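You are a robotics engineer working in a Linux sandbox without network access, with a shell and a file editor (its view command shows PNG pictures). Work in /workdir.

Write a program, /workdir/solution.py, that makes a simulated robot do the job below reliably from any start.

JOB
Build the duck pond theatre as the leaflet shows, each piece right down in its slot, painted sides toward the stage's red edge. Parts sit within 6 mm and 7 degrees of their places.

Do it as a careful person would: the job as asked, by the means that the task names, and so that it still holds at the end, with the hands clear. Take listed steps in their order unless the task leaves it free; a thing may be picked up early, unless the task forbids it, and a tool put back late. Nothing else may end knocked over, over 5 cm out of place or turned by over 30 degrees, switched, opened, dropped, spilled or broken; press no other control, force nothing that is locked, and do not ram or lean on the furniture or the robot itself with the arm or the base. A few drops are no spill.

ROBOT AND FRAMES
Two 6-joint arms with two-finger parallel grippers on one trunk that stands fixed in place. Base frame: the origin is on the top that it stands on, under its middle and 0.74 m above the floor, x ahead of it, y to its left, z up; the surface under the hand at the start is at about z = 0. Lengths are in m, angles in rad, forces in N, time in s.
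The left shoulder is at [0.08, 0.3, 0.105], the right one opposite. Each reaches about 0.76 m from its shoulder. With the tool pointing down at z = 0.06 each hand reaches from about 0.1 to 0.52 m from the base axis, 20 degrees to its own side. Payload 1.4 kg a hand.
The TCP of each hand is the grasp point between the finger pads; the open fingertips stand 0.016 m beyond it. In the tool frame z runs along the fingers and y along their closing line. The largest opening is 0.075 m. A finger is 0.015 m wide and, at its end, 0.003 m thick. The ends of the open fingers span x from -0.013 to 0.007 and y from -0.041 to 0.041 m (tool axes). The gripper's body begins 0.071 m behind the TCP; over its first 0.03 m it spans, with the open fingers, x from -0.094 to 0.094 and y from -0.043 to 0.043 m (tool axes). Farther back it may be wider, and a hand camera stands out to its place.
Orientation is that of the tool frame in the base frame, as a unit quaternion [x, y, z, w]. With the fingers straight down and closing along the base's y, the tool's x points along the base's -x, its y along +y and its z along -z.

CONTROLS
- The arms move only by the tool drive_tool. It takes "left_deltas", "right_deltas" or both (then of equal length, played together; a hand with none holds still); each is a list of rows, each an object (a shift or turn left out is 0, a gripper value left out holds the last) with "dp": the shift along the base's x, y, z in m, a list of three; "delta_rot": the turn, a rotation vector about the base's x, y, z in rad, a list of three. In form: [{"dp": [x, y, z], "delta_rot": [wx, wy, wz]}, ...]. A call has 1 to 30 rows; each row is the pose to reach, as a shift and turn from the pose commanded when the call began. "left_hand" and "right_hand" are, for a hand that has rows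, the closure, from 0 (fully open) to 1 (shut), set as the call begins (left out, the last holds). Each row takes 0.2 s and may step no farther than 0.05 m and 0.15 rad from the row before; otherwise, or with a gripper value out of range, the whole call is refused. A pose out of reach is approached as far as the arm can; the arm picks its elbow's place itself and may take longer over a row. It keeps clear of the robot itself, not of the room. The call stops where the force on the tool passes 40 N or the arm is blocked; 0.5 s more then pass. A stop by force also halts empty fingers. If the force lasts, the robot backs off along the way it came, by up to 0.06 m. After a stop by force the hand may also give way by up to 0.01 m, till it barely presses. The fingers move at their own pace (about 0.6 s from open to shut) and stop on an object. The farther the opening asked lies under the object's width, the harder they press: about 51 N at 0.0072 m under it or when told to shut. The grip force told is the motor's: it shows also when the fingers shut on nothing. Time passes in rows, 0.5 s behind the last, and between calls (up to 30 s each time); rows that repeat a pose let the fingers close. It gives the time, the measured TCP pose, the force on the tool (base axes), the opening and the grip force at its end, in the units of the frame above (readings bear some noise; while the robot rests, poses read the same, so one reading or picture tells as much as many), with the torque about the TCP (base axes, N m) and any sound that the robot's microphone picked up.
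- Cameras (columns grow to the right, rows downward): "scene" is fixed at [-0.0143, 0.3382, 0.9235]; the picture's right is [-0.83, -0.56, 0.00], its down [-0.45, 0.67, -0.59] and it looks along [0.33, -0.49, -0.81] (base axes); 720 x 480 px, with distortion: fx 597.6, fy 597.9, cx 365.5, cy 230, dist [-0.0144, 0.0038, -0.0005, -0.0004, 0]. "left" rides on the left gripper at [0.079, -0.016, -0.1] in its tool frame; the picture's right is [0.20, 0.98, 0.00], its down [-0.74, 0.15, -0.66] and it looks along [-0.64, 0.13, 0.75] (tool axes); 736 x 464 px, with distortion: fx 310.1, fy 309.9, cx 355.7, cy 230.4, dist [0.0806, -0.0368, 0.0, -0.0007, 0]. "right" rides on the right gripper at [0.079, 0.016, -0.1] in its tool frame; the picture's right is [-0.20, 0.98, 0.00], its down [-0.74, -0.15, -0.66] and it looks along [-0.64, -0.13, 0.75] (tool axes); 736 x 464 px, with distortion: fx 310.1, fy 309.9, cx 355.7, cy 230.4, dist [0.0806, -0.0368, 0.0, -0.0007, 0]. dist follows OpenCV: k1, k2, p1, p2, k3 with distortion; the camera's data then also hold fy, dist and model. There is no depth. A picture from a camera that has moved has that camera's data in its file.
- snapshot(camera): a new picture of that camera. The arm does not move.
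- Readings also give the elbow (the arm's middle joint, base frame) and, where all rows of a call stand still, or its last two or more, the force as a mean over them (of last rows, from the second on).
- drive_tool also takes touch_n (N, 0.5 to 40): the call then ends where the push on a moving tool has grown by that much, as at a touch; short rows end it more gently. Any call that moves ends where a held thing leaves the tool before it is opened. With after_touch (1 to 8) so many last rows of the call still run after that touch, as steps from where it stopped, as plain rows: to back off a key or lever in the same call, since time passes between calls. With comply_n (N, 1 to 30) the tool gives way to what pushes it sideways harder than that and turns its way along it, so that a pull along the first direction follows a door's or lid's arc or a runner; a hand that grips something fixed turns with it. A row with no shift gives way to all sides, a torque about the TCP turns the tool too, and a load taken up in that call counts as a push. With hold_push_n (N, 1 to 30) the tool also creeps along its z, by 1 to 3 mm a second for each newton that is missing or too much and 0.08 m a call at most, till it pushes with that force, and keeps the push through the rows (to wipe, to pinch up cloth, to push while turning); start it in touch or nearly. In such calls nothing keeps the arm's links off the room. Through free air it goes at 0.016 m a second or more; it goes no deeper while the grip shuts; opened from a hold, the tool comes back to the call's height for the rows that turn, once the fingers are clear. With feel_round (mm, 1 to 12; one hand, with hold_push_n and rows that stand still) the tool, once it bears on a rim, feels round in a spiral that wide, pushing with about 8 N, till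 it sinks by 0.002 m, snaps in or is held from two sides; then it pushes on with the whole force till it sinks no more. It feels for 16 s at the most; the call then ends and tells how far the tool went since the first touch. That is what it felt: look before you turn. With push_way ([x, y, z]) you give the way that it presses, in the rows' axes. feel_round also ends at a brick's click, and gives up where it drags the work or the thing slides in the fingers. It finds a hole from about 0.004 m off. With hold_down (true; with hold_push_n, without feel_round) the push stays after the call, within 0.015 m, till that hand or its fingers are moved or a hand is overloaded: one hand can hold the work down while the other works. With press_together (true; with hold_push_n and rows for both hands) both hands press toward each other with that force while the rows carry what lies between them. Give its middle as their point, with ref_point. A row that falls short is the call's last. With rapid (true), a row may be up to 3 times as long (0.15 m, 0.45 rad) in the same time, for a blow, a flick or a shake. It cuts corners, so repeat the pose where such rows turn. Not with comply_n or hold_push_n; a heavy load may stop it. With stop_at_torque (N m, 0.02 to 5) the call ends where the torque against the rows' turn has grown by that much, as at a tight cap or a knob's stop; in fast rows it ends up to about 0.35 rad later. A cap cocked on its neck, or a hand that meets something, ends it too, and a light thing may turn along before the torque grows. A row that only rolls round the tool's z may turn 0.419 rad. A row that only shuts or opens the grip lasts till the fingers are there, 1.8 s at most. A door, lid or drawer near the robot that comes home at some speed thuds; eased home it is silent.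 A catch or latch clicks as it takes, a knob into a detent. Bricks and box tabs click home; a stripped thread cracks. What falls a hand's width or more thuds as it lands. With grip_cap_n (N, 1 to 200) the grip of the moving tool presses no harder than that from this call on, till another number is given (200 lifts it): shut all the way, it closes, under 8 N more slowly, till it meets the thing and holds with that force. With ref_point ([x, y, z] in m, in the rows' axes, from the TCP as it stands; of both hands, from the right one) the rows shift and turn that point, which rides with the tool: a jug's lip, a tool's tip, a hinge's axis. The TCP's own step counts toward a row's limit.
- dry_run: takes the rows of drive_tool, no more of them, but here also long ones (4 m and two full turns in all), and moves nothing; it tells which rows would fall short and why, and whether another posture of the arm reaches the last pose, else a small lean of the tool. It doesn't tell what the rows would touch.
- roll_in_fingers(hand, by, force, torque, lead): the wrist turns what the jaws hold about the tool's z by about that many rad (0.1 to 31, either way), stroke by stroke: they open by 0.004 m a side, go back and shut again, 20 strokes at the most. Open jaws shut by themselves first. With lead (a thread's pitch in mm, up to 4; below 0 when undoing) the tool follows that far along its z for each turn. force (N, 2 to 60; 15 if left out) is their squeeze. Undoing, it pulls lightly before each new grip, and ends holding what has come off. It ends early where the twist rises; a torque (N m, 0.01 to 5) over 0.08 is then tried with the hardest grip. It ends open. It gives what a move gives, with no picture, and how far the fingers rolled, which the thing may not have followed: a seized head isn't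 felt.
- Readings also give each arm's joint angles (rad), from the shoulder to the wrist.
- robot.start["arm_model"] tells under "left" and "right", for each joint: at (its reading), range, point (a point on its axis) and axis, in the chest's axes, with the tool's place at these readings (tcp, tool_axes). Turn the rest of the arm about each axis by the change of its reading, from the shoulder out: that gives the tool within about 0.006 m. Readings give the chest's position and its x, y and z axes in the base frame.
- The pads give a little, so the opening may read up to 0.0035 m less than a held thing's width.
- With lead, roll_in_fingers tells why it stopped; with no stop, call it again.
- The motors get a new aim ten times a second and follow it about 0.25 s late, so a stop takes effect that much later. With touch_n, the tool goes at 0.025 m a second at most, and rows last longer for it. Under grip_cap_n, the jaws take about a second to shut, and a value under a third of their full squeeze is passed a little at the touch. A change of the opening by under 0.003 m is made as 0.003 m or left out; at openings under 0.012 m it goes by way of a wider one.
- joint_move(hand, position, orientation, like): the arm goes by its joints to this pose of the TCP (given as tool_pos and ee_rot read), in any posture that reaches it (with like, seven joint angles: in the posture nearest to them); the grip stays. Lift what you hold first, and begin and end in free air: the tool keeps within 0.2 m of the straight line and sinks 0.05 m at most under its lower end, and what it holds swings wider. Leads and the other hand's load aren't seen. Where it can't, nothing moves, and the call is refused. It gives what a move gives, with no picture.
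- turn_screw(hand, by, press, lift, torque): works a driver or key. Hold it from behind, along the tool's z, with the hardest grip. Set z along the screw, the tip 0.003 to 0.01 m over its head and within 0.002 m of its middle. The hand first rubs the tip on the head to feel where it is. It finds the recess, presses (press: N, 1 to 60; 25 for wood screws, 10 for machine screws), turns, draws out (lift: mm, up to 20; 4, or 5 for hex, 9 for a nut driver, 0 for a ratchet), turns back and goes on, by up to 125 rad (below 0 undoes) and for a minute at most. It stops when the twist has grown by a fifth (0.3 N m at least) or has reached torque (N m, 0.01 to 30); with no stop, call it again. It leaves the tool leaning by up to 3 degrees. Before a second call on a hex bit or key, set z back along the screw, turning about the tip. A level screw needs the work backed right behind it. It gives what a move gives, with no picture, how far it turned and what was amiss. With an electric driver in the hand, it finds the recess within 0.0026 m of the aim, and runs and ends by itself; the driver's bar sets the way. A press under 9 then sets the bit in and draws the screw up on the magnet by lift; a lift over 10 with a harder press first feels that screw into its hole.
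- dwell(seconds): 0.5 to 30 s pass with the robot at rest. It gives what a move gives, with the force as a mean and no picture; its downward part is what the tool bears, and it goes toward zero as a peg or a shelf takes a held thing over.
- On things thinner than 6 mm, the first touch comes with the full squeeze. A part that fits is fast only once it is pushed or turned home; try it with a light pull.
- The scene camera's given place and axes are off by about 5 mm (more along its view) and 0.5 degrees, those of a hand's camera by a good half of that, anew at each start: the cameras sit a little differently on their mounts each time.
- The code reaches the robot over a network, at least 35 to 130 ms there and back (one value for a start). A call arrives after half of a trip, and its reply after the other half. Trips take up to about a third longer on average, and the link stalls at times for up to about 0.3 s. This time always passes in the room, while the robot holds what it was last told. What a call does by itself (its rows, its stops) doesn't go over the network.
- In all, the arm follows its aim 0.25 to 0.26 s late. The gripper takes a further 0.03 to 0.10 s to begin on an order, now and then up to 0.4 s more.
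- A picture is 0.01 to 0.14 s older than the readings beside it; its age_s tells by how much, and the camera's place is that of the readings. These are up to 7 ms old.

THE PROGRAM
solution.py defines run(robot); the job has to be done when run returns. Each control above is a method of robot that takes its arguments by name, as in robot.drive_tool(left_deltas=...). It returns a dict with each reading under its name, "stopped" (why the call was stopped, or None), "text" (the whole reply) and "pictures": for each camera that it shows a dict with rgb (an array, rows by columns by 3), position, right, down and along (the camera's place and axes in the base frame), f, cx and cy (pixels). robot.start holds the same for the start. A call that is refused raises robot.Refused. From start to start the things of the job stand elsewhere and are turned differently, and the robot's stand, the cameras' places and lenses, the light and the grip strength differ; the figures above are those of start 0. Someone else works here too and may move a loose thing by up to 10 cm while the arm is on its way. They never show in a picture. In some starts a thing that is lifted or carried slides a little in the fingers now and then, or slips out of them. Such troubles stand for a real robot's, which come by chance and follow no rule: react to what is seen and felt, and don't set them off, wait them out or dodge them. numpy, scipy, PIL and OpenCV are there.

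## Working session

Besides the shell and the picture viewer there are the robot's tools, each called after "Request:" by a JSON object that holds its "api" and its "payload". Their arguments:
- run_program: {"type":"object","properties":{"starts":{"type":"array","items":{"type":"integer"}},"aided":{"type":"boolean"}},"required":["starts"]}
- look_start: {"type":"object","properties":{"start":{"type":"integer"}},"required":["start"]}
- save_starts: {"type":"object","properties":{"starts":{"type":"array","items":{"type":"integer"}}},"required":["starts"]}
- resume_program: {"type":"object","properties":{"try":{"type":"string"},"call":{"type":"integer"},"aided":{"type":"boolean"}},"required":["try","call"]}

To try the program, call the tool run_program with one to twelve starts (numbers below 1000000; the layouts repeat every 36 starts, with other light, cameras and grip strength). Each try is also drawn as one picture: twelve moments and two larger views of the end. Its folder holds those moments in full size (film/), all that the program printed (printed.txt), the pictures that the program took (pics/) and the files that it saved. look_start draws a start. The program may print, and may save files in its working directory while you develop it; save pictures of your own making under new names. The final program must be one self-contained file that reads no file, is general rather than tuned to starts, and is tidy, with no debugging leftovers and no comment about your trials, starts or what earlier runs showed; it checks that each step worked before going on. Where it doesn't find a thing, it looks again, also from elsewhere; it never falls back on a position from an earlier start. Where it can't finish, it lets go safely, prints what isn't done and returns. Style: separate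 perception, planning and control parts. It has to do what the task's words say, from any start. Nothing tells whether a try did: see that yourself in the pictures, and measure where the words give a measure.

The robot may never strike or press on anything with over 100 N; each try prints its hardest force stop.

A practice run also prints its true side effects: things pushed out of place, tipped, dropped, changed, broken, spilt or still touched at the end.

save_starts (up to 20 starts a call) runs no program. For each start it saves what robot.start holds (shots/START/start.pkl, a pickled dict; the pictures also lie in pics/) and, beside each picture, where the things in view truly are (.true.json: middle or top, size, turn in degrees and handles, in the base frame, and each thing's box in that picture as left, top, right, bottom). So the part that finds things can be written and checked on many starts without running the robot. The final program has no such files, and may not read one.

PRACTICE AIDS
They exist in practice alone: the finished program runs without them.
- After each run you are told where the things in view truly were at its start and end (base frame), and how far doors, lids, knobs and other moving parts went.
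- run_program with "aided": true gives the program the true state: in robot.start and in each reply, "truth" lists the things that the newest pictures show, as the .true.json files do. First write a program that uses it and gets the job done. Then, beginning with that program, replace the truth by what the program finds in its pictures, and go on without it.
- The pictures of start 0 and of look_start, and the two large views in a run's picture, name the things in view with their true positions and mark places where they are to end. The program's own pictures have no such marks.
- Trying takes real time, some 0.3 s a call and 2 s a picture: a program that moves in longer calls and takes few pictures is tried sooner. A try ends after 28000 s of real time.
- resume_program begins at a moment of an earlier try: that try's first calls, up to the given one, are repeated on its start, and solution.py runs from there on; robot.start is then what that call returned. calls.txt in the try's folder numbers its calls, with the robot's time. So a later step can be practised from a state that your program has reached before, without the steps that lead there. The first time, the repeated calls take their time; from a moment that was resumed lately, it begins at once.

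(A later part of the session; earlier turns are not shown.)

```bash
cd /workdir; cat src/p4_edges.py src/p4b_finder.py
```

```text
# ======================================================================================
# Perception: fitting the model's edges to pictures
# ======================================================================================


def tones(colours):
    """Colours in a space where shade counts for little and hue for much."""
    logs = np.log(colours + np.float32(25))
    return logs - np.float32(0.25) * (logs[..., :1] + logs[..., 1:2] + logs[..., 2:])


class View:
    """A picture, its lens, the pose of its camera in the board's frame, how far off the robot covers each pixel,
    and the fingers as they stood."""

    def __init__(self, picture):
        self.image = np.asarray(picture["rgb"], np.float32)
        self.size = np.array(self.image.shape[1::-1])
        self.focal = np.array([picture["f"], picture.get("fy", picture["f"])])
        self.centre = np.array([picture["cx"], picture["cy"]])
        self.lens = np.array(picture.get("dist", np.zeros(5)), float)
        axes = Rotation.from_matrix(np.c_[picture["right"], picture["down"], picture["along"]]).as_matrix()
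        self.told = pose(picture["position"], axes)
        self.pose = self.told.copy()
        self.cover = np.full(self.image.shape[:2], np.inf, np.float32)
        self.fingers, self._slopes = [], {}

    def pixels(self, local):
        x, y = (local[..., :2] / np.maximum(local[..., 2:], 1e-3)).T
        k1, k2, p1, p2, k3 = self.lens
        r = np.minimum(x * x + y * y, 2.4)
        gain = 1 + r * (k1 + r * (k2 + r * k3))
        bent = np.stack([x * gain + 2 * p1 * x * y + p2 * (r + 2 * x * x),
                         y * gain + 2 * p2 * x * y + p1 * (r + 2 * y * y)]).T
        return bent * self.focal + self.centre

    def project(self, points):
        return self.pixels(carry(inverse(self.pose), points))

    def pixel_rates(self, points):
        """How the points' pixels change as they move, n x 2 x 3."""
        here = self.project(points)
        return np.stack([(self.project(points + step) - here) / 1e-5 for step in np.eye(3) * 1e-5], axis=2)

    def rays(self, pixels):
        matrix = np.array([[self.focal[0], 0, self.centre[0]], [0, self.focal[1], self.centre[1]], [0, 0, 1]])
        flat = cv2.undistortPoints(np.asarray(pixels, float).reshape(-1, 1, 2), matrix, self.lens)[:, 0]
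        return unit(np.c_[flat, np.ones(len(flat))]) @ self.pose[:3, :3].T

    def shows(self, points, border=4):
        local = carry(inverse(self.pose), points)
        pixels = self.pixels(local)
        shown = (local[:, 2] > 0.02) & (pixels > border).all(1) & (pixels < self.size - 1 - border).all(1)
        cells = pixels[shown].astype(int)
        shown[shown] = local[shown, 2] < self.cover[cells[:, 1], cells[:, 0]]
        return shown

    def cover_with(self, centres, radii):
        local = carry(inverse(self.pose), centres)
        for index in np.argsort(-local[:, 2]):
            spot, radius = local[index], radii[index]
            way = unit(spot)
            sideways = unit(np.cross(way, (0.1, 1, 0)))
            rim = spot + 1.1 * radius * ellipse(0, 0, 1) @ np.array([sideways, np.cross(way, sideways)])
            if rim[:, 2].max() > 0.01 and way[2] > 0.15:
                rim[:, 2] = np.maximum(rim[:, 2], 0.01)
                outline = cv2.convexHull(self.pixels(rim).astype(np.int32))
                cv2.fillConvexPoly(self.cover, outline, float(spot[2] - radius))

    def colours(self, pixels):
        grid = np.asarray(pixels, np.float32).reshape(len(pixels), -1, 2)
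        found = cv2.remap(self.image, grid[..., 0], grid[..., 1], cv2.INTER_LINEAR, borderMode=cv2.BORDER_REPLICATE)
        return found.reshape(*np.shape(pixels)[:-1], 3)

    def slopes(self, blur):
        """Gradients of the tones along columns and rows, scaled so that a step's peak is its height."""
        if blur not in self._slopes:
            soft = cv2.GaussianBlur(tones(self.image), (0, 0), blur)
            self._slopes[blur] = np.concatenate(np.gradient(soft, axis=(1, 0)), axis=2) * 2.5 * blur
        return self._slopes[blur]


def floor(origin, rays):
    """Where rays meet the table's plane; far off for those that do not sink."""
    return origin + rays * origin[2] / np.maximum(-rays[:, 2:], 1e-4)


def trace(origin, rays, bodies, shrink=0.0):
    """The distance to the first body along each ray, and the colour expected there."""
    reach = np.full(len(rays), np.inf)
    colours = np.where((np.abs(floor(origin, rays)[:, :2]) < TABLE_REACH * MM).all(1)[:, None], TABLE, WALL).astype(float)
    for body in bodies:
        start, ways = carry(inverse(body.pose), origin), rays @ body.pose[:3, :3]
        middle, radius = (body.shape.low + body.shape.high) / 2, np.linalg.norm(body.shape.high - body.shape.low) / 2
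        offset = middle - start
        near = np.flatnonzero(offset @ offset - np.maximum(ways @ offset, 0) ** 2 < (radius + MM) ** 2)
        for solid in body.shape.solids if len(near) else ():
            hit, distance, colour = solid.cast(start, ways[near], shrink, body.pose[2, :3])
            nearer = distance < reach[near[hit]]
            hit = near[hit[nearer]]
            reach[hit], colours[hit] = distance[nearer], colour[nearer]
    return reach, colours


class Edges:
    """The edge points of a body that a view should show, with the step in tone expected across each."""
    LEAST_STEP = 0.12

    def __init__(self, view, body, scene, pitch=4.0):
        self.view, self.body = view, body
        shape, eye = body.shape, view.pose[:3, 3]
        points = carry(body.pose, shape.points)
        first, second = np.einsum("nfc,nc->fn", shape.facets, unit(shape.points - carry(inverse(body.pose), eye)))
        grazed = (first != 0) & (second == 0) & (first > -0.16)
        chosen = np.flatnonzero(view.shows(points) & (first * second <= 0) & ~grazed)
        along = view.project(points[chosen] + shape.directions[chosen] @ body.pose[:3, :3].T * shape.SPACING)
        along -= view.project(points[chosen])
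        dense = shape.rank[chosen] < np.linalg.norm(along, axis=1) / pitch
        for finger in view.fingers:
            dense &= finger.shape.distance(carry(inverse(finger.pose), points[chosen])) > 1.5 * MM
        chosen, along = chosen[dense], unit(along[dense])
        lengths = np.linalg.norm(points[chosen] - eye, axis=1)
        clear = trace(eye, unit(points[chosen] - eye), scene, 0.3 * MM)[0] > lengths - 0.5 * MM
        chosen, along, lengths = chosen[clear], along[clear], lengths[clear]
        normals, steps = np.c_[-along[:, 1], along[:, 0]], np.zeros((len(chosen), 3))
        if len(chosen):
            pixels = view.project(points[chosen])
            sides = tones(trace(eye, view.rays(np.r_[pixels + 1.3 * normals, pixels - 1.3 * normals]), scene)[1])
            steps = sides[:len(chosen)] - sides[len(chosen):]
        strong = np.linalg.norm(steps, axis=1) > self.LEAST_STEP
        self.index, self.normals = chosen[strong], normals[strong]
        self.heights, self.tints = np.linalg.norm(steps[strong], axis=1), unit(steps[strong])
        self.tolerances = np.hypot(0.9, 0.25 * MM * view.focal[0] / lengths[strong])
        self.found = self.strengths = self.misses = self.clarity = None

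    def __len__(self):
        return len(self.index)

    def points(self):
        return carry(self.body.pose, self.body.shape.points[self.index])

    def search(self, span, most=4):
        """Finds the likeliest real edges along each point's normal, within span pixels."""
        offsets = np.arange(-span - 1, span + 1.01, 0.5)
        pixels = self.view.project(self.points())
        line = pixels[:, None] + offsets[:, None] * self.normals[:, None]
        along = np.c_[self.normals[:, 1], -self.normals[:, 0]][:, None]
        profile = sum(self.view.colours(line + side * along) for side in (-1, 0, 1)) / 3
        close = profile[:, np.abs(offsets) <= 1.5]
        self.clarity = np.clip([(close.max((1, 2)) - 40) / 50, (250 - close.min((1, 2))) / 25, (self.heights - 0.1) / 0.15], 0, 1).prod(0)
        plain, steps = (p[:, 3:] + p[:, 2:-1] - p[:, 1:-2] - p[:, :-3] for p in (profile, tones(profile)))
        sizes = np.linalg.norm(steps, axis=2)
        matching = np.einsum("nkc,nc->nk", steps, self.tints) / (sizes + 1e-6)
        plain = np.linalg.norm(plain - 0.5 * plain.mean(2, keepdims=True), axis=2)
        response = np.where(matching > 0.3, np.sqrt(np.abs(matching)) * plain, 0)
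        before, here, after = response[:, :-2], response[:, 1:-1], response[:, 2:]
        peak = (here >= before) & (here > after) & (before > 0) & (after > 0)
        strength = np.clip((sizes[:, 1:-1] - 0.02) / (0.3 * self.heights[:, None] + 0.03), 0, 1)
        strength *= peak * np.clip(1.4 * matching[:, 1:-1], 0, 1)
        places = offsets[2:-3] + 0.25 + 0.25 * (before - after) / np.minimum(before - 2 * here + after, -1e-6)
        best = np.argsort(-strength + 0.01 * np.abs(offsets[2:-3]), axis=1)[:, :most]
        self.strengths = np.take_along_axis(strength, best, 1)
        places = np.where(self.strengths > 0, np.take_along_axis(places, best, 1), 0)
        self.found = places + (pixels * self.normals).sum(1)[:, None]

    def weigh(self, width):
        """Each point's distance to its best edge at this width of doubt, and its weight."""
        gaps = self.found - (self.view.project(self.points()) * self.normals).sum(1)[:, None]
        weights = self.strengths / (1 + (gaps / width) ** 2) ** 2
        best = weights.argmax(1)[:, None]
        gaps, strengths = np.take_along_axis(gaps, best, 1)[:, 0], np.take_along_axis(self.strengths, best, 1)[:, 0]
        self.misses = np.where(strengths > 0.2, np.abs(gaps) / self.tolerances, np.inf)
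        return gaps, weights.max(1)


class Fit:
    """Moves the loose cameras and bodies, within their joint covariance, till the model's edges meet the pictures'."""
    NOISE = 0.9

    def __init__(self, views, targets, scene, loose, covariance):
        self.views, self.targets, self.scene, self.loose = views, targets, scene, loose
        self.start = [thing.pose.copy() for thing in loose]
        values, vectors = np.linalg.eigh(covariance)
        kept = values > 1e-14
        self.root = vectors[:, kept] * np.sqrt(values[kept])
        self.state = np.zeros(kept.sum())
        self.information = np.eye(kept.sum())
        self.sets = []

    def _place(self, state):
        self.state = state
        for thing, start, step in zip(self.loose, self.start, (self.root @ state).reshape(-1, 6)):
            thing.pose = nudged(start, step)

    def _sample(self, pitch):
        sets = (Edges(view, body, self.scene + view.fingers, pitch) for view in self.views for body in self.targets)
        self.sets = [edges for edges in sets if len(edges)]

    def _rates(self, edges):
        points = edges.points()
        rates = edges.view.pixel_rates(points)
        full = np.zeros((len(points), 2, len(self.root)))
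        for place, thing in enumerate(self.loose):
            sign = 1 if thing is edges.body else -1 if thing is edges.view else 0
            if sign:
                arms = (points - thing.pose[:3, 3])[:, None]
                full[:, :, 6 * place:6 * place + 6] = sign * np.concatenate([rates, np.cross(arms, rates)], axis=2)
        return full @ self.root

    def hunt(self, rng, draws=500):
        """A random search that narrows down on the best overlap of the edges, from blurred to sharp."""
        width = np.eye(len(self.state)) * 1.3
        for _ in range(9):
            self._sample(9.0)
            if not self.sets:
                return
            rates = [self._rates(edges) for edges in self.sets]
            across = np.vstack([np.einsum("nc,ncp->np", e.normals, r) for e, r in zip(self.sets, rates)])
            doubt = np.percentile(np.linalg.norm(across @ width, axis=1), 75)
            if doubt < 1.6:
                return
            blur = min((1.5, 2.5, 4.0, 7.0), key=lambda b: abs(b - 0.35 * doubt))
            for _ in range(2):
                centre = np.zeros(len(self.state)) if _ == 0 else centre
                steps = centre + rng.standard_normal((draws, len(self.state))) @ width.T
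                steps[0] = centre
                scores = self._overlap(rates, steps, blur, rng) - 0.002 * np.square(self.state + steps).sum(1)
                best = steps[np.argsort(-scores)[:draws // 25]]
                weights = np.linspace(1, 0.1, len(best)) ** 3
                centre = weights @ best / weights.sum()
                width = np.linalg.cholesky(0.7 * np.cov(best.T).reshape(width.shape) + 0.3 * width @ width.T * 0.6)
            self._place(self.state + centre)

    def _overlap(self, rates, steps, blur, rng):
        total, count = np.zeros(len(steps)), 0
        share = min(1.0, 350 / sum(len(edges) for edges in self.sets))
        for edges, rate in zip(self.sets, rates):
            some = rng.random(len(edges)) < share
            view = edges.view
            pixels = view.project(edges.points()[some]) + np.einsum("ncp,sp->snc", rate[some], steps)
            cells = np.clip(np.rint(pixels).astype(int), 0, view.size - 1)
            pattern = (edges.normals[some, :, None] * edges.tints[some, None]).reshape(-1, 6)
            slopes = view.slopes(blur)[cells[..., 1], cells[..., 0]]
            match = np.einsum("snk,nk->sn", slopes, pattern)
            match = np.maximum(match, 0) ** 2 / (np.linalg.norm(slopes, axis=2) + 1e-6)
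            total += np.tanh(match / (0.4 * edges.heights[some] + 0.04)).sum(1)
            count += some.sum()
        return total / max(count, 1)

    def refine(self, stages=((7, (4.0, 2.5, 1.6)), (3, (1.2, 0.8, 0.8)))):
        for span, widths in stages:
            self._sample(4.0)
            for edges in self.sets:
                edges.search(span)
            across = [np.einsum("nc,ncp->np", edges.normals, self._rates(edges)) for edges in self.sets]
            for width in np.repeat(widths, 2):
                self.information, pull = np.eye(len(self.state)), -self.state
                for edges, rates in zip(self.sets, across):
                    gaps, weights = edges.weigh(width)
                    weighted = rates.T * weights / max(self.NOISE, width) ** 2
                    self.information = self.information + weighted @ rates
                    pull = pull + weighted @ gaps
                self._place(self.state + np.linalg.solve(self.information, pull))
        for edges in self.sets:
            edges.weigh(1.0)
        return self

    def covariance(self):
        return self.root @ np.linalg.solve(self.information, self.root.T)

    def support(self, body=None, view=None):
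        """How many edge points should show clearly, and the share that lie on a real edge."""
        sets = [edges for edges in self.sets if body in (None, edges.body) and view in (None, edges.view)]
        count = sum(edges.clarity.sum() for edges in sets)
        return count, float(sum(edges.clarity[edges.misses < 1].sum() for edges in sets) / max(count, 1))
# ======================================================================================
# Perception: finding a thing anywhere in a picture
# ======================================================================================


BRIGHT=0.1


def hues(colours):
    """Colours as shares of their sum, with a little of their brightness."""
    values = np.minimum(colours, 255) + 6.0
    total = values.sum(-1, keepdims=True)
    return np.concatenate([values / total - 1 / 3, BRIGHT * np.log(total)], -1)


def misfit(seen, expected):
    """How far hues are from those expected, from 0 to 1; strong ones vary more."""
    return np.minimum(np.linalg.norm(seen - expected, axis=-1) / (0.07 + 0.36 * np.linalg.norm(expected[..., :3], axis=-1)), 1)


def surface(shape, count=160):
    """Patches of a shape as it looks from six sides: their middles, their normals scaled by their areas, and their
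    colours in full light."""
    size, patches = shape.high - shape.low, []
    pitch = np.sqrt(2 * size @ np.roll(size, 1) / count)
    for side in np.r_[np.eye(3), -np.eye(3)]:
        counts = np.where(side, 1, np.ceil(size / pitch)).astype(int)
        eye = (shape.low + shape.high) / 2 + 50 * side
        rays = unit(shape.low + size * (np.array(list(np.ndindex(*counts))) + 0.5) / counts - eye)
        reach, colours = trace(eye, rays, [Body(shape, np.eye(4))])
        area = np.prod(np.where(side, 1, size / counts))
        patches += [(eye + far * ray, area * side, colour) for far, ray, colour in zip(reach, rays, colours / lit(side[None], UP)) if np.isfinite(far)]
    return map(np.array, zip(*patches))


class Ground:
    """How high the table and what lies on it are, between the robot's feet and the leaflet."""
    CORNER, CELL, SIZE = np.array([-0.18, -0.6]), 0.003, np.array([160, 400])

    def __init__(self, bodies):
        eye = 50 * UP
        spots = self.CORNER + self.CELL * np.indices(self.SIZE).reshape(2, -1).T
        rays = unit(np.pad(spots, ((0, 0), (0, 1))) - eye)
        self.heights = np.maximum(eye[2] + rays[:, 2] * trace(eye, rays, bodies)[0], 0).reshape(self.SIZE)

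    def holds(self, points, beyond=0.0):
        """Whether they are over it, or no farther than this beyond its far side."""
        return ((points[..., :2] > self.CORNER) & (points[..., :2] < self.CORNER + self.CELL * self.SIZE + (beyond, 0))).all(-1)

    def rest(self, shape, frames):
        """The poses raised or lowered till the shape touches."""
        points = carry(frames, shape.some(50))
        cells = np.clip(np.rint((points[..., :2] - self.CORNER) / self.CELL).astype(int), 0, self.SIZE - 1)
        return shifted(frames, (self.heights[cells[..., 0], cells[..., 1]] - points[..., 2]).max(1)[:, None] * UP)


class Clues:
    """For each pixel of a view and each colour of a palette, how much better that colour accounts for the pixel
    than the known scene does."""
    STRIDE = 2

    def __init__(self, view, palette, scene, ground):
        self.view, self.eye, self.size = view, view.pose[:3, 3], view.size // self.STRIDE
        seen = cv2.resize(view.image, tuple(self.size), interpolation=cv2.INTER_AREA).reshape(-1, 3)
        self.rays = view.rays((np.indices(self.size[::-1]).reshape(2, -1).T[:, ::-1] + 0.5) * self.STRIDE - 0.5)
        self.reach, expected = trace(self.eye, self.rays, scene + view.fingers)
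        shown = np.isinf(view.cover[::self.STRIDE, ::self.STRIDE].ravel()) & ground.holds(floor(self.eye, self.rays), 0.15)
        known = shown & np.isfinite(self.reach) & (seen.max(1) < 250)
        ratios = np.r_[seen[known] / expected[known], [(1, 1, 1)]]
        tint = np.median(ratios / ratios.mean(1, keepdims=True), 0) * np.median(ratios)
        self.gains = shown * (self._unexplained(seen, expected, tint, shown) - misfit(hues(seen), hues(palette * tint)[:, None]))

    def _unexplained(self, seen, expected, tint, shown):
        """How far each pixel is from any blend of the colours that the scene should have there or next to it.
        Large areas are taken to have the colour that most of them shows."""
        palette, kinds = np.unique(expected.round(-1), axis=0, return_inverse=True)
        areas = [seen[shown & (kinds == kind)] for kind in range(len(palette))]
        usual = hues(np.array([np.median(area, 0) if len(area) > 1500 else colour * tint for area, colour in zip(areas, palette)]))
        low, high = (spread_out(usual[kinds].reshape(*self.size[::-1], 4), np.ones((3, 3))).reshape(-1, 4) for spread_out in (cv2.erode, cv2.dilate))
        return misfit(hues(seen), np.clip(hues(seen), low, high))

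    def weigh(self, points, areas, kinds):
        """For stacks of patches, the gain of each stack and the area that it should show."""
        offsets = points - self.eye
        lengths = np.linalg.norm(offsets, axis=2)
        cells = (self.view.pixels(offsets @ self.view.pose[:3, :3]) + 0.5) // self.STRIDE
        inside = ((cells >= 0) & (cells < self.size)).all(2)
        index = np.where(inside, cells @ (1, self.size[0]), 0).astype(int)
        facing = np.maximum(-(areas * offsets).sum(2) / lengths, 0) * inside * (lengths < self.reach[index] + 0.004)
        return (facing * self.gains[kinds, index]).sum(1), facing.sum(1)


class Finder:
    """Proposes poses at which a shape accounts for colours in some pictures that the rest of the scene does not."""

    def __init__(self, views, shape, scene, ground, rng):
        self.shape, self.ground, self.rng = shape, ground, rng
        self.points, self.areas, colours = surface(shape)
        palette, self.kinds = np.unique(colours.round(-1), axis=0, return_inverse=True)
        self.shaded = len(palette)
        self.clues = [Clues(view, np.r_[palette, SIDE_LIGHT * palette], scene, ground) for view in views]

    def score(self, frames):
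        """For a stack of poses, about what share of the shape accounts for something."""
        points, areas = carry(frames, self.points), carry(pose(rotation=frames[:, :3, :3]), self.areas)
        kinds = self.kinds + self.shaded * (unit(areas)[..., 2] < 0.5)
        gain, area = np.sum([clues.weigh(points, areas, kinds) for clues in self.clues], 0)
        return gain / (area + 0.1 * len(self.clues) * np.abs(self.areas).sum()) * self.ground.holds(frames[:, :3, 3])

    def _likelihood(self, frames, rests):
        """The score, less for poses that are tilted from all attitudes of rest."""
        tilts = np.linalg.norm(frames[:, None, 2, :3] - rests[:, 2], axis=2).min(1)
        return self.score(frames) * (0.75 + 0.25 / (1 + tilts / 0.1))

    def _seeds(self, clues, rests, tilt, count):
        """Poses that put a patch of the shape on a pixel of its colour."""
        odds = np.maximum(clues.gains.reshape(2, self.shaded, -1).max(0), 0) ** 2 * np.bincount(self.kinds)[:, None] + 1e-12
        kinds, pixels = np.unravel_index(self.rng.choice(odds.size, count, p=odds.ravel() / odds.sum()), odds.shape)
        patches = np.argmax((self.kinds == kinds[:, None]) * self.rng.random((count, len(self.kinds))), 1)
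        tilts = Rotation.from_rotvec(tilt * self.rng.standard_t(2, (count, 3))).as_matrix()
        frames = pose(rotation=about(2, self.rng.uniform(-np.pi, np.pi, count)) @ tilts @ self.rng.choice(rests, count))
        for _ in range(2):
            spots = carry(frames, self.points[patches, None])[:, 0]
            hits = clues.eye + (floor(clues.eye, clues.rays[pixels]) - clues.eye) * (1 - spots[:, 2:] / clues.eye[2])
            frames = self.ground.rest(self.shape, shifted(frames, hits - spots))
        return frames

    def _polish(self, frame, rests, tilt):
        middle, size = pose((self.shape.low + self.shape.high) / 2), np.linalg.norm(self.shape.high - self.shape.low)
        frames = frame[None]
        for scatter in np.geomspace(0.1 * size, 0.001, 9):
            frames = np.repeat(frames @ middle, 240 // len(frames), 0)
            steps = self.rng.normal(size=(len(frames), 6)) * (self.rng.random((len(frames), 6)) < 0.6)
            steps *= np.r_[[scatter] * 3, tilt, tilt, 2 * scatter / size]
            frames = pose(frames[:, :3, 3] + steps[:, :3], Rotation.from_rotvec(steps[:, 3:]).as_matrix() @ frames[:, :3, :3])
            frames = self.ground.rest(self.shape, frames @ inverse(middle))
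            frames = frames[np.argsort(-self._likelihood(frames, rests))[:6]]
        return frames[0]

    def proposals(self, rests, tilt, count):
        """So many different poses, the best first. The shape rests in one of these attitudes, about so much tilted."""
        frames = np.concatenate([self._seeds(clues, rests, tilt, 2000) for clues in np.resize(self.clues, 10)])
        scores, found = np.concatenate([self._likelihood(part, rests) for part in np.split(frames, 10)]), []
        corners = np.array(list(itertools.product(*zip(self.shape.low, self.shape.high))))
        for _ in range(2 * count):
            seed = frames[scores.argmax()]
            found.append(self._polish(seed, rests, tilt))
            for frame in (seed, found[-1]):
                apart = np.linalg.norm(carry(frames, corners) - carry(frame, corners), axis=2).mean(1)
                scores[apart < 0.2 * np.linalg.norm(corners[0] - corners[-1])] = -np.inf
        return [found[k] for k in np.argsort(-self._likelihood(np.array(found), rests))[:count]]
```

```bash
cd /workdir; cat src/p3_robot.py src/p5_belief.py
```

```text
# ======================================================================================
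# The robot: kinematics and shape
# ======================================================================================

WIDEST_GAP = 0.075
# Sections of a finger in the tool's frame (mm): z, x from and to, inner and outer face beyond half the gap.
FINGER = np.array([(16, -4.4, 6.1, 0, 3), (4, -15.6, 6.1, 0, 5), (-5.7, -23.7, 6.1, 0.3, 6.5), (-49.6, -65.5, 6.6, 3.6, 22.9)])
FINGER_SHAPES = {side: Shape([Wedge(*np.multiply(pair, (1, 1, 1, side, side)), DARK) for pair in zip(FINGER, FINGER[1:])])
                 for side in (1, -1)}


def finger_balls():
    """Balls (x, y, z, radius in mm) that fill a finger, with smaller ones along the rim of its heel."""
    balls = []
    for z in (14.5, 10, 4, -3, -11, -21, -33, -45):
        back, front, inner, outer = (np.interp(-z, -FINGER[:, 0], FINGER[:, k]) for k in range(1, 5))
        radius = (outer - inner) / 2
        for x in np.linspace(back + 0.7 * radius, front - 0.7 * radius, int((front - back) / max(1.7 * radius, 5)) + 1):
            balls.append((x, inner + radius, z, radius))
    balls += [(x, 19.5, -56.5, 5.5) for x in np.linspace(-88, 3, 11)] + [(x, 9, -56.5, 6) for x in (-87, -77, -67, 2)]
    balls += [(x, np.interp(-z, (30, 51), (13, 21)), z, 3.5) for x, z in
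              ((-45, -32), (-51, -37), (-57, -42), (-65, -46), (-73, -50), (-81, -52), (4, -33), (4, -42), (4, -50))]
    return np.array(balls)


PAD = np.array([(x, 0, z) for z, back in ((14.5, -5), (10, -9), (5, -14), (0, -17)) for x in np.linspace(back, 5, 4)]) * MM
PINCH, FINGERTIP = PAD.mean(0), np.array([0.85, 0, 16]) * MM


class Chain:
    """One arm as built. Joint angles come as arrays of six, or stacks of them."""
    LOW = np.array([-2.583, -1.536, 0.035, -1.536, 0.035, -2.059])
    HIGH = np.array([3.019, 2.059, 3.054, 1.536, 3.107, 2.059])
    SHOULDER, UPPER, FORE, WRIST = 0.02, 0.264, np.array([0.245, 0, 0.06]), 0.074
    TOOL = np.array([0.044, 0, 0.1662])
    FLANGE = about(1, np.pi / 2)
    MASSES = np.array([0.9, 0.9, 0.45, 0.4, 0.7])

    def __init__(self, hand):
        self.side = 1 if hand == "right" else -1
        self.foot = np.array([0.06, -0.3 * self.side, 0.105])
        lens = np.array([79, 16.5 * self.side, -100])
        across, along = unit(np.array([[-0.203 * self.side, 0.979, 0], [-0.643, -0.133 * self.side, 0.754]]))
        self.mount = pose(lens * MM, Rotation.from_matrix(np.c_[across, np.cross(along, across), along]).as_matrix())
        camera = lens + (8, 2 * self.side, -9)
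        rigid = [(x, *ring) for x in np.linspace(-89, 2, 9) for side in (1, -1) for ring in ((38 * side, -77, 6), (30 * side, -67, 5.5))]
        rigid += [(x, y, -70, 8) for x in (-86, 0) for y in (-20, -7, 7, 20)]
        rigid += [(x, y, -85, 14) for x in np.linspace(-80, -7, 4) for y in np.linspace(-29, 29, 4)]
        rigid += [(-44, 0, z, 34) for z in (-115, -140, -165)] + [(-85, 0, -108, 20), (*camera, 20)]
        rigid += [(*spot, 8) for spot in np.linspace(camera, (-20, 0, -135), 8)[1:-1]]
        finger = finger_balls()
        self.hand = np.vstack([finger, finger * (1, -1, 1, 1), rigid]) * MM
        self.sliding = np.r_[np.ones(len(finger)), -np.ones(len(finger)), np.zeros(len(rigid))]
        self.radii = np.r_[self.hand[:, 3], [0.04] * 2, [0.042] * 7, [0.042] * 6]
        self.berth = self.radii + np.r_[np.where(self.sliding, 0.002, 0.008), [0.015] * 15]

    def frames(self, q):
        """The tool's pose, a point on each joint's axis, and the axes."""
        q = np.moveaxis(np.asarray(q, float), -1, 0)
        turret = about(2, self.side * q[0])
        upper, fore = turret @ about(1, q[1]), turret @ about(1, q[1] + q[2] - np.pi / 2)
        wrist = fore @ about(1, q[3])
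        head = wrist @ about(2, self.side * (np.pi / 2 - q[4]))
        tool = head @ about(0, self.side * q[5]) @ self.FLANGE
        links = [0 * turret[..., 0], self.SHOULDER * turret[..., 0], self.UPPER * upper[..., 2], fore @ self.FORE,
                 self.WRIST * wrist[..., 0], 0 * turret[..., 0]]
        points = self.foot + np.cumsum(np.stack(links, -2), -2)
        axes = [self.side * turret[..., 2]] + [turret[..., 1]] * 3 + [-self.side * wrist[..., 2], self.side * head[..., 0]]
        return pose(points[..., 5, :] + tool @ self.TOOL, tool), points, np.stack(axes, -2)

    def tool(self, q):
        return self.frames(q)[0]

    def rates(self, q):
        """How the tool shifts and turns with each joint."""
        tool, points, axes = self.frames(q)
        return np.r_[np.cross(axes, tool[:3, 3] - points).T, axes.T]

    def solve(self, tool):
        """The joint angles for a pose of the tool; not a number where the arm is too short."""
        wrist = tool[..., :3, 3] - tool[..., :3, :3] @ self.TOOL - self.foot
        yaw = np.arctan2(wrist[..., 1], wrist[..., 0])
        head = about(2, -yaw) @ tool[..., :3, :3] @ self.FLANGE.T
        swing = np.arcsin(np.clip(head[..., 1, 0], -1, 1))
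        pitch = np.arctan2(-head[..., 0, 0], -head[..., 2, 0]) + np.pi / 2
        rest = about(2, -swing) @ about(1, -pitch) @ head
        out = np.hypot(wrist[..., 0], wrist[..., 1]) - self.SHOULDER - self.WRIST * np.cos(pitch)
        up = wrist[..., 2] + self.WRIST * np.sin(pitch)
        fore = np.linalg.norm(self.FORE)
        cosine = (out ** 2 + up ** 2 - self.UPPER ** 2 - fore ** 2) / (2 * self.UPPER * fore)
        bend = np.arccos(np.where(np.abs(cosine) < 1, cosine, np.nan))
        shoulder = np.arctan2(out, up) - np.arctan2(fore * np.sin(bend), self.UPPER + fore * np.cos(bend))
        elbow = bend + np.arctan2(self.FORE[2], self.FORE[0])
        return np.stack([self.side * yaw, shoulder, elbow, pitch - shoulder - elbow + np.pi / 2, np.pi / 2 - self.side * swing,
                         self.side * np.arctan2(rest[..., 2, 1], rest[..., 1, 1])], -1)

    def margin(self, q):
        """How far the joints are from their limits, and the arm from a straight elbow or a wrist over the shoulder."""
        fore = q[..., 1] + q[..., 2]
        out = (self.SHOULDER + self.UPPER * np.sin(q[..., 1]) + self.FORE[0] * np.sin(fore) - self.FORE[2] * np.cos(fore)
               + self.WRIST * np.sin(fore + q[..., 3]))
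        least = np.min([np.minimum(q - self.LOW, self.HIGH - q).min(-1), 0.35 * (q[..., 2] - 0.3),
                        0.5 * (np.sin(q[..., 4]) - 0.15), 2 * (out - 0.04)], axis=0)
        return np.nan_to_num(least, nan=-1)

    def load(self, q):
        """The torques of the arm's weight about its joints."""
        tool, points, axes = self.frames(q)
        centres = np.concatenate([(points[..., 1:5, :] + points[..., 2:, :]) / 2, carry(tool, [(-0.04, 0, -0.11)])], -2)
        carried = np.triu(np.ones((6, 6)))[:, 1:] * self.MASSES * 9.81
        moments = carried @ centres - carried.sum(1)[:, None] * points
        return moments[..., 0] * axes[..., 1] - moments[..., 1] * axes[..., 0]

    def hand_balls(self, gap):
        return self.hand[:, :3] + np.outer(self.sliding, (0, gap / 2, 0))

    def balls(self, q, gap):
        """The centres of balls that fill the hand, the wrist (2), the forearm (7) and the upper arm (6)."""
        tool, points, axes = self.frames(q)
        shoulder, elbow, wrist, head = (points[..., k:k + 1, :] for k in range(1, 5))
        return np.concatenate([carry(tool, self.hand_balls(gap)), head, head - 0.045 * self.side * axes[..., 4:5, :],
                               wrist + (elbow - wrist) * np.linspace(0, 1, 7)[:, None],
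                               elbow + (shoulder - elbow) * np.linspace(0, 1, 7)[1:, None]], -2)


CHAINS = {hand: Chain(hand) for hand in HANDS}


def finger_bodies(tool, gap):
    return [Body(FINGER_SHAPES[side], tool @ pose((0, side * gap / 2, 0))) for side in (1, -1)]
# ======================================================================================
# Perception: what is known of the arms' errors and of where things are
# ======================================================================================


def read_joints(reply, hand):
    """The joint angles are told coarsely, so they are refined by the tool's pose. The third of seven is not a joint."""
    chain, q = CHAINS[hand], np.delete(reply[hand + "_joint angles"], 2)
    tool = pose(reply[hand + "_tool_pos"], Rotation.from_quat(reply[hand + "_ee_rot"]).as_matrix())
    rates, noise = chain.rates(q), spread([0.17] * 3, [1] * 3)
    return q + rates.T @ np.linalg.solve(rates @ rates.T + noise, difference(tool, chain.tool(q)))


class Belief:
    """A Kalman filter over named blocks of six numbers: joint errors, or small steps from an anchoring pose."""
    DRIFT = np.array([0.0012, 0.0009, 0.0012, 0.002, 0.002, 0.003])

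    def __init__(self):
        self.blocks, self.anchors, self.carriers = {}, {}, {}
        self.state, self.covariance = np.zeros(0), np.zeros((0, 0))
        self.readings, self.ways, self.gaps = {}, {hand: np.zeros(6) for hand in HANDS}, {}
        for hand, chain in CHAINS.items():
            self.reset((hand, "foot"), spread([0.004] * 3, [0.015] * 3), pose(chain.foot))
            self.reset((hand, "mount"), spread([0.0025] * 3, [0.0045] * 3), chain.mount)
            self.reset((hand, "zero"), spread(0.008, 0.01, 0.01, 0.03, 0.04, 0.04))
            self.reset((hand, "flex"), spread(0, 0.0004, 0.0005, 0.003, 0.005, 0), values=(0, 0.0008, 0.0012, 0.007, 0.013, 0))
            self.reset((hand, "play"), spread(0.001, 0, 0, 0.0015, 0.0015, 0.001), values=(0.002, 0, 0, 0.001, 0.001, 0))
            self.reset((hand, "drift"), spread(self.DRIFT))

    def reset(self, name, covariance, anchor=None, carrier=None, values=0):
        if name not in self.blocks:
            self.blocks[name] = slice(len(self.state), len(self.state) + 6)
            self.state, self.covariance = np.pad(self.state, (0, 6)), np.pad(self.covariance, (0, 6))
        block = self.blocks[name]
        self.covariance[block] = self.covariance[:, block] = 0
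        self.state[block], self.covariance[block, block] = values, covariance
        self.anchors[name], self.carriers[name] = anchor, carrier

    def loosen(self, name, covariance):
        self.covariance[self.blocks[name], self.blocks[name]] += covariance

    def renew(self, name, covariance):
        """Keeps a thing's pose, but with this doubt in place of what was learnt."""
        self.reset(name, covariance, self[name], self.carriers[name])

    def doubt(self, name):
        return self.covariance[self.blocks[name], self.blocks[name]]

    def __getitem__(self, name):
        values = self.state[self.blocks[name]]
        return values if self.anchors[name] is None else nudged(self.anchors[name], values)

    def note(self, reply):
        for hand in HANDS:
            self.read(hand, read_joints(reply, hand), reply[hand + "_finger_gap"])

    def read(self, hand, joints, gap):
        """Takes in new readings; the part of the joints' errors that follows no rule fades as the arm moves."""
        moved = joints - self.readings.get(hand, joints)
        self.readings[hand], self.gaps[hand] = joints, gap
        self.ways[hand] = np.clip(self.ways[hand] + moved / 0.002, -1, 1)
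        kept = np.exp(-np.linalg.norm(moved) / 0.6)
        block = self.blocks[hand, "drift"]
        self.state[block] *= kept
        self.covariance[block] *= kept
        self.covariance[:, block] *= kept
        self.loosen((hand, "drift"), spread(self.DRIFT) * (1 - kept ** 2))

    def shake(self, hand, ways, shaken):
        """Joints that have swung to and fro are anywhere in their play."""
        self.ways[hand] = ways
        self.loosen((hand, "drift"), spread(0.0008 * shaken))

    def joint_errors(self, hand, joints, ways):
        """True joint angles less those read, for joints that last moved the given ways."""
        load = CHAINS[hand].load(joints)
        slack = np.where(np.isin(np.arange(6), (0, 5)), -ways, np.tanh(load / 0.05))
        return self[hand, "zero"] + self[hand, "drift"] + self[hand, "flex"] * load + self[hand, "play"] * slack

    def joints(self, hand):
        return self.readings[hand] + self.joint_errors(hand, self.readings[hand], self.ways[hand])

    def stand(self, hand):
        """The frame that an arm's chain is given in, in the board's frame."""
        return inverse(self["board"]) @ self[hand, "foot"] @ pose(-CHAINS[hand].foot)

    def tool(self, hand):
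        return self.stand(hand) @ CHAINS[hand].tool(self.joints(hand))

    def frame(self, carrier):
        """The frame that a piece's pose is kept in: that of a hand, of another thing or, with no carrier, of the board."""
        return self.tool(carrier) if carrier in HANDS else self.where(carrier) if carrier else np.eye(4)

    def lineage(self, name):
        """The name, that of its carrier, that of the carrier's carrier, and so on."""
        return [name] + self.lineage(self.carriers.get(name)) if name else []

    def where(self, name):
        """The pose of a camera, the stage or a piece in the board's frame."""
        if name in HANDS:
            return self.tool(name) @ self[name, "mount"]
        if name == "scene":
            return inverse(self["board"]) @ self[name]
        return self.frame(self.carriers[name]) @ self[name]

    def _rates(self, function, *names):
        """How a pose that depends on the board and on these hands and things changes with the state."""
        blocks = [block for key, block in self.blocks.items() if key == "board" or key in names or key[0] in names]
        here, rates = function(), np.zeros((6, len(self.state)))
        for index in np.r_[tuple(blocks)]:
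            if self.covariance[index, index] > 0:
                self.state[index] += 1e-6
                rates[:, index] = difference(function(), here) / 1e-6
                self.state[index] -= 1e-6
        return rates

    def rates(self, names):
        return np.vstack([self._rates(lambda: self.where(name), *self.lineage(name)) for name in names])

    def absorb(self, rates, prior, steps, posterior):
        """Takes in a fit that began with the prior covariance and ended at these steps with the posterior one."""
        gain = self.covariance @ rates.T @ np.linalg.pinv(prior, rcond=1e-13, hermitian=True)
        self.state += gain @ steps
        self.covariance -= gain @ (prior - posterior) @ gain.T
        self.covariance = (self.covariance + self.covariance.T) / 2

    def hand_over(self, name, carrier):
        """From now on the piece moves with this carrier."""
        def relative():
            return inverse(self.frame(carrier)) @ self.where(name)

        block, change = self.blocks[name], np.eye(len(self.state))
        change[block] = self._rates(relative, *self.lineage(name), *self.lineage(carrier))
        self.anchors[name], self.carriers[name], self.state[block] = relative(), carrier, 0
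        self.covariance = change @ self.covariance @ change.T

    def lay_flat(self, name):
        """A piece that hangs free in a hand lies flat between the pads, whatever was thought before."""
        grip, block = self[name], self.blocks[name]
        normal = grip[:3, np.abs(grip[1, :3]).argmax()]
        axes = turn(np.cross(normal, (0, np.sign(normal[1]), 0))) @ grip[:3, :3]
        spot = carry(inverse(grip), PINCH) * (np.abs(axes[1]) < 0.5)
        self.anchors[name], self.state[block] = pose(PINCH - axes @ spot, axes), 0
        across = np.r_[block][[1, 3, 5]]
        self.covariance[across] = self.covariance[:, across] = 0
        self.let_slip(name, spread(0.0002, 0.0002, 0.0002, 0.006, 0.004, 0.006))

    def slip(self, name, covariance):
        """The covariance of a held piece's step, given that about the pinch in the tool's axes."""
        return swung(covariance, self[name][:3, 3] - PINCH)

    def let_slip(self, name, covariance):
        self.loosen(name, self.slip(name, covariance))
```

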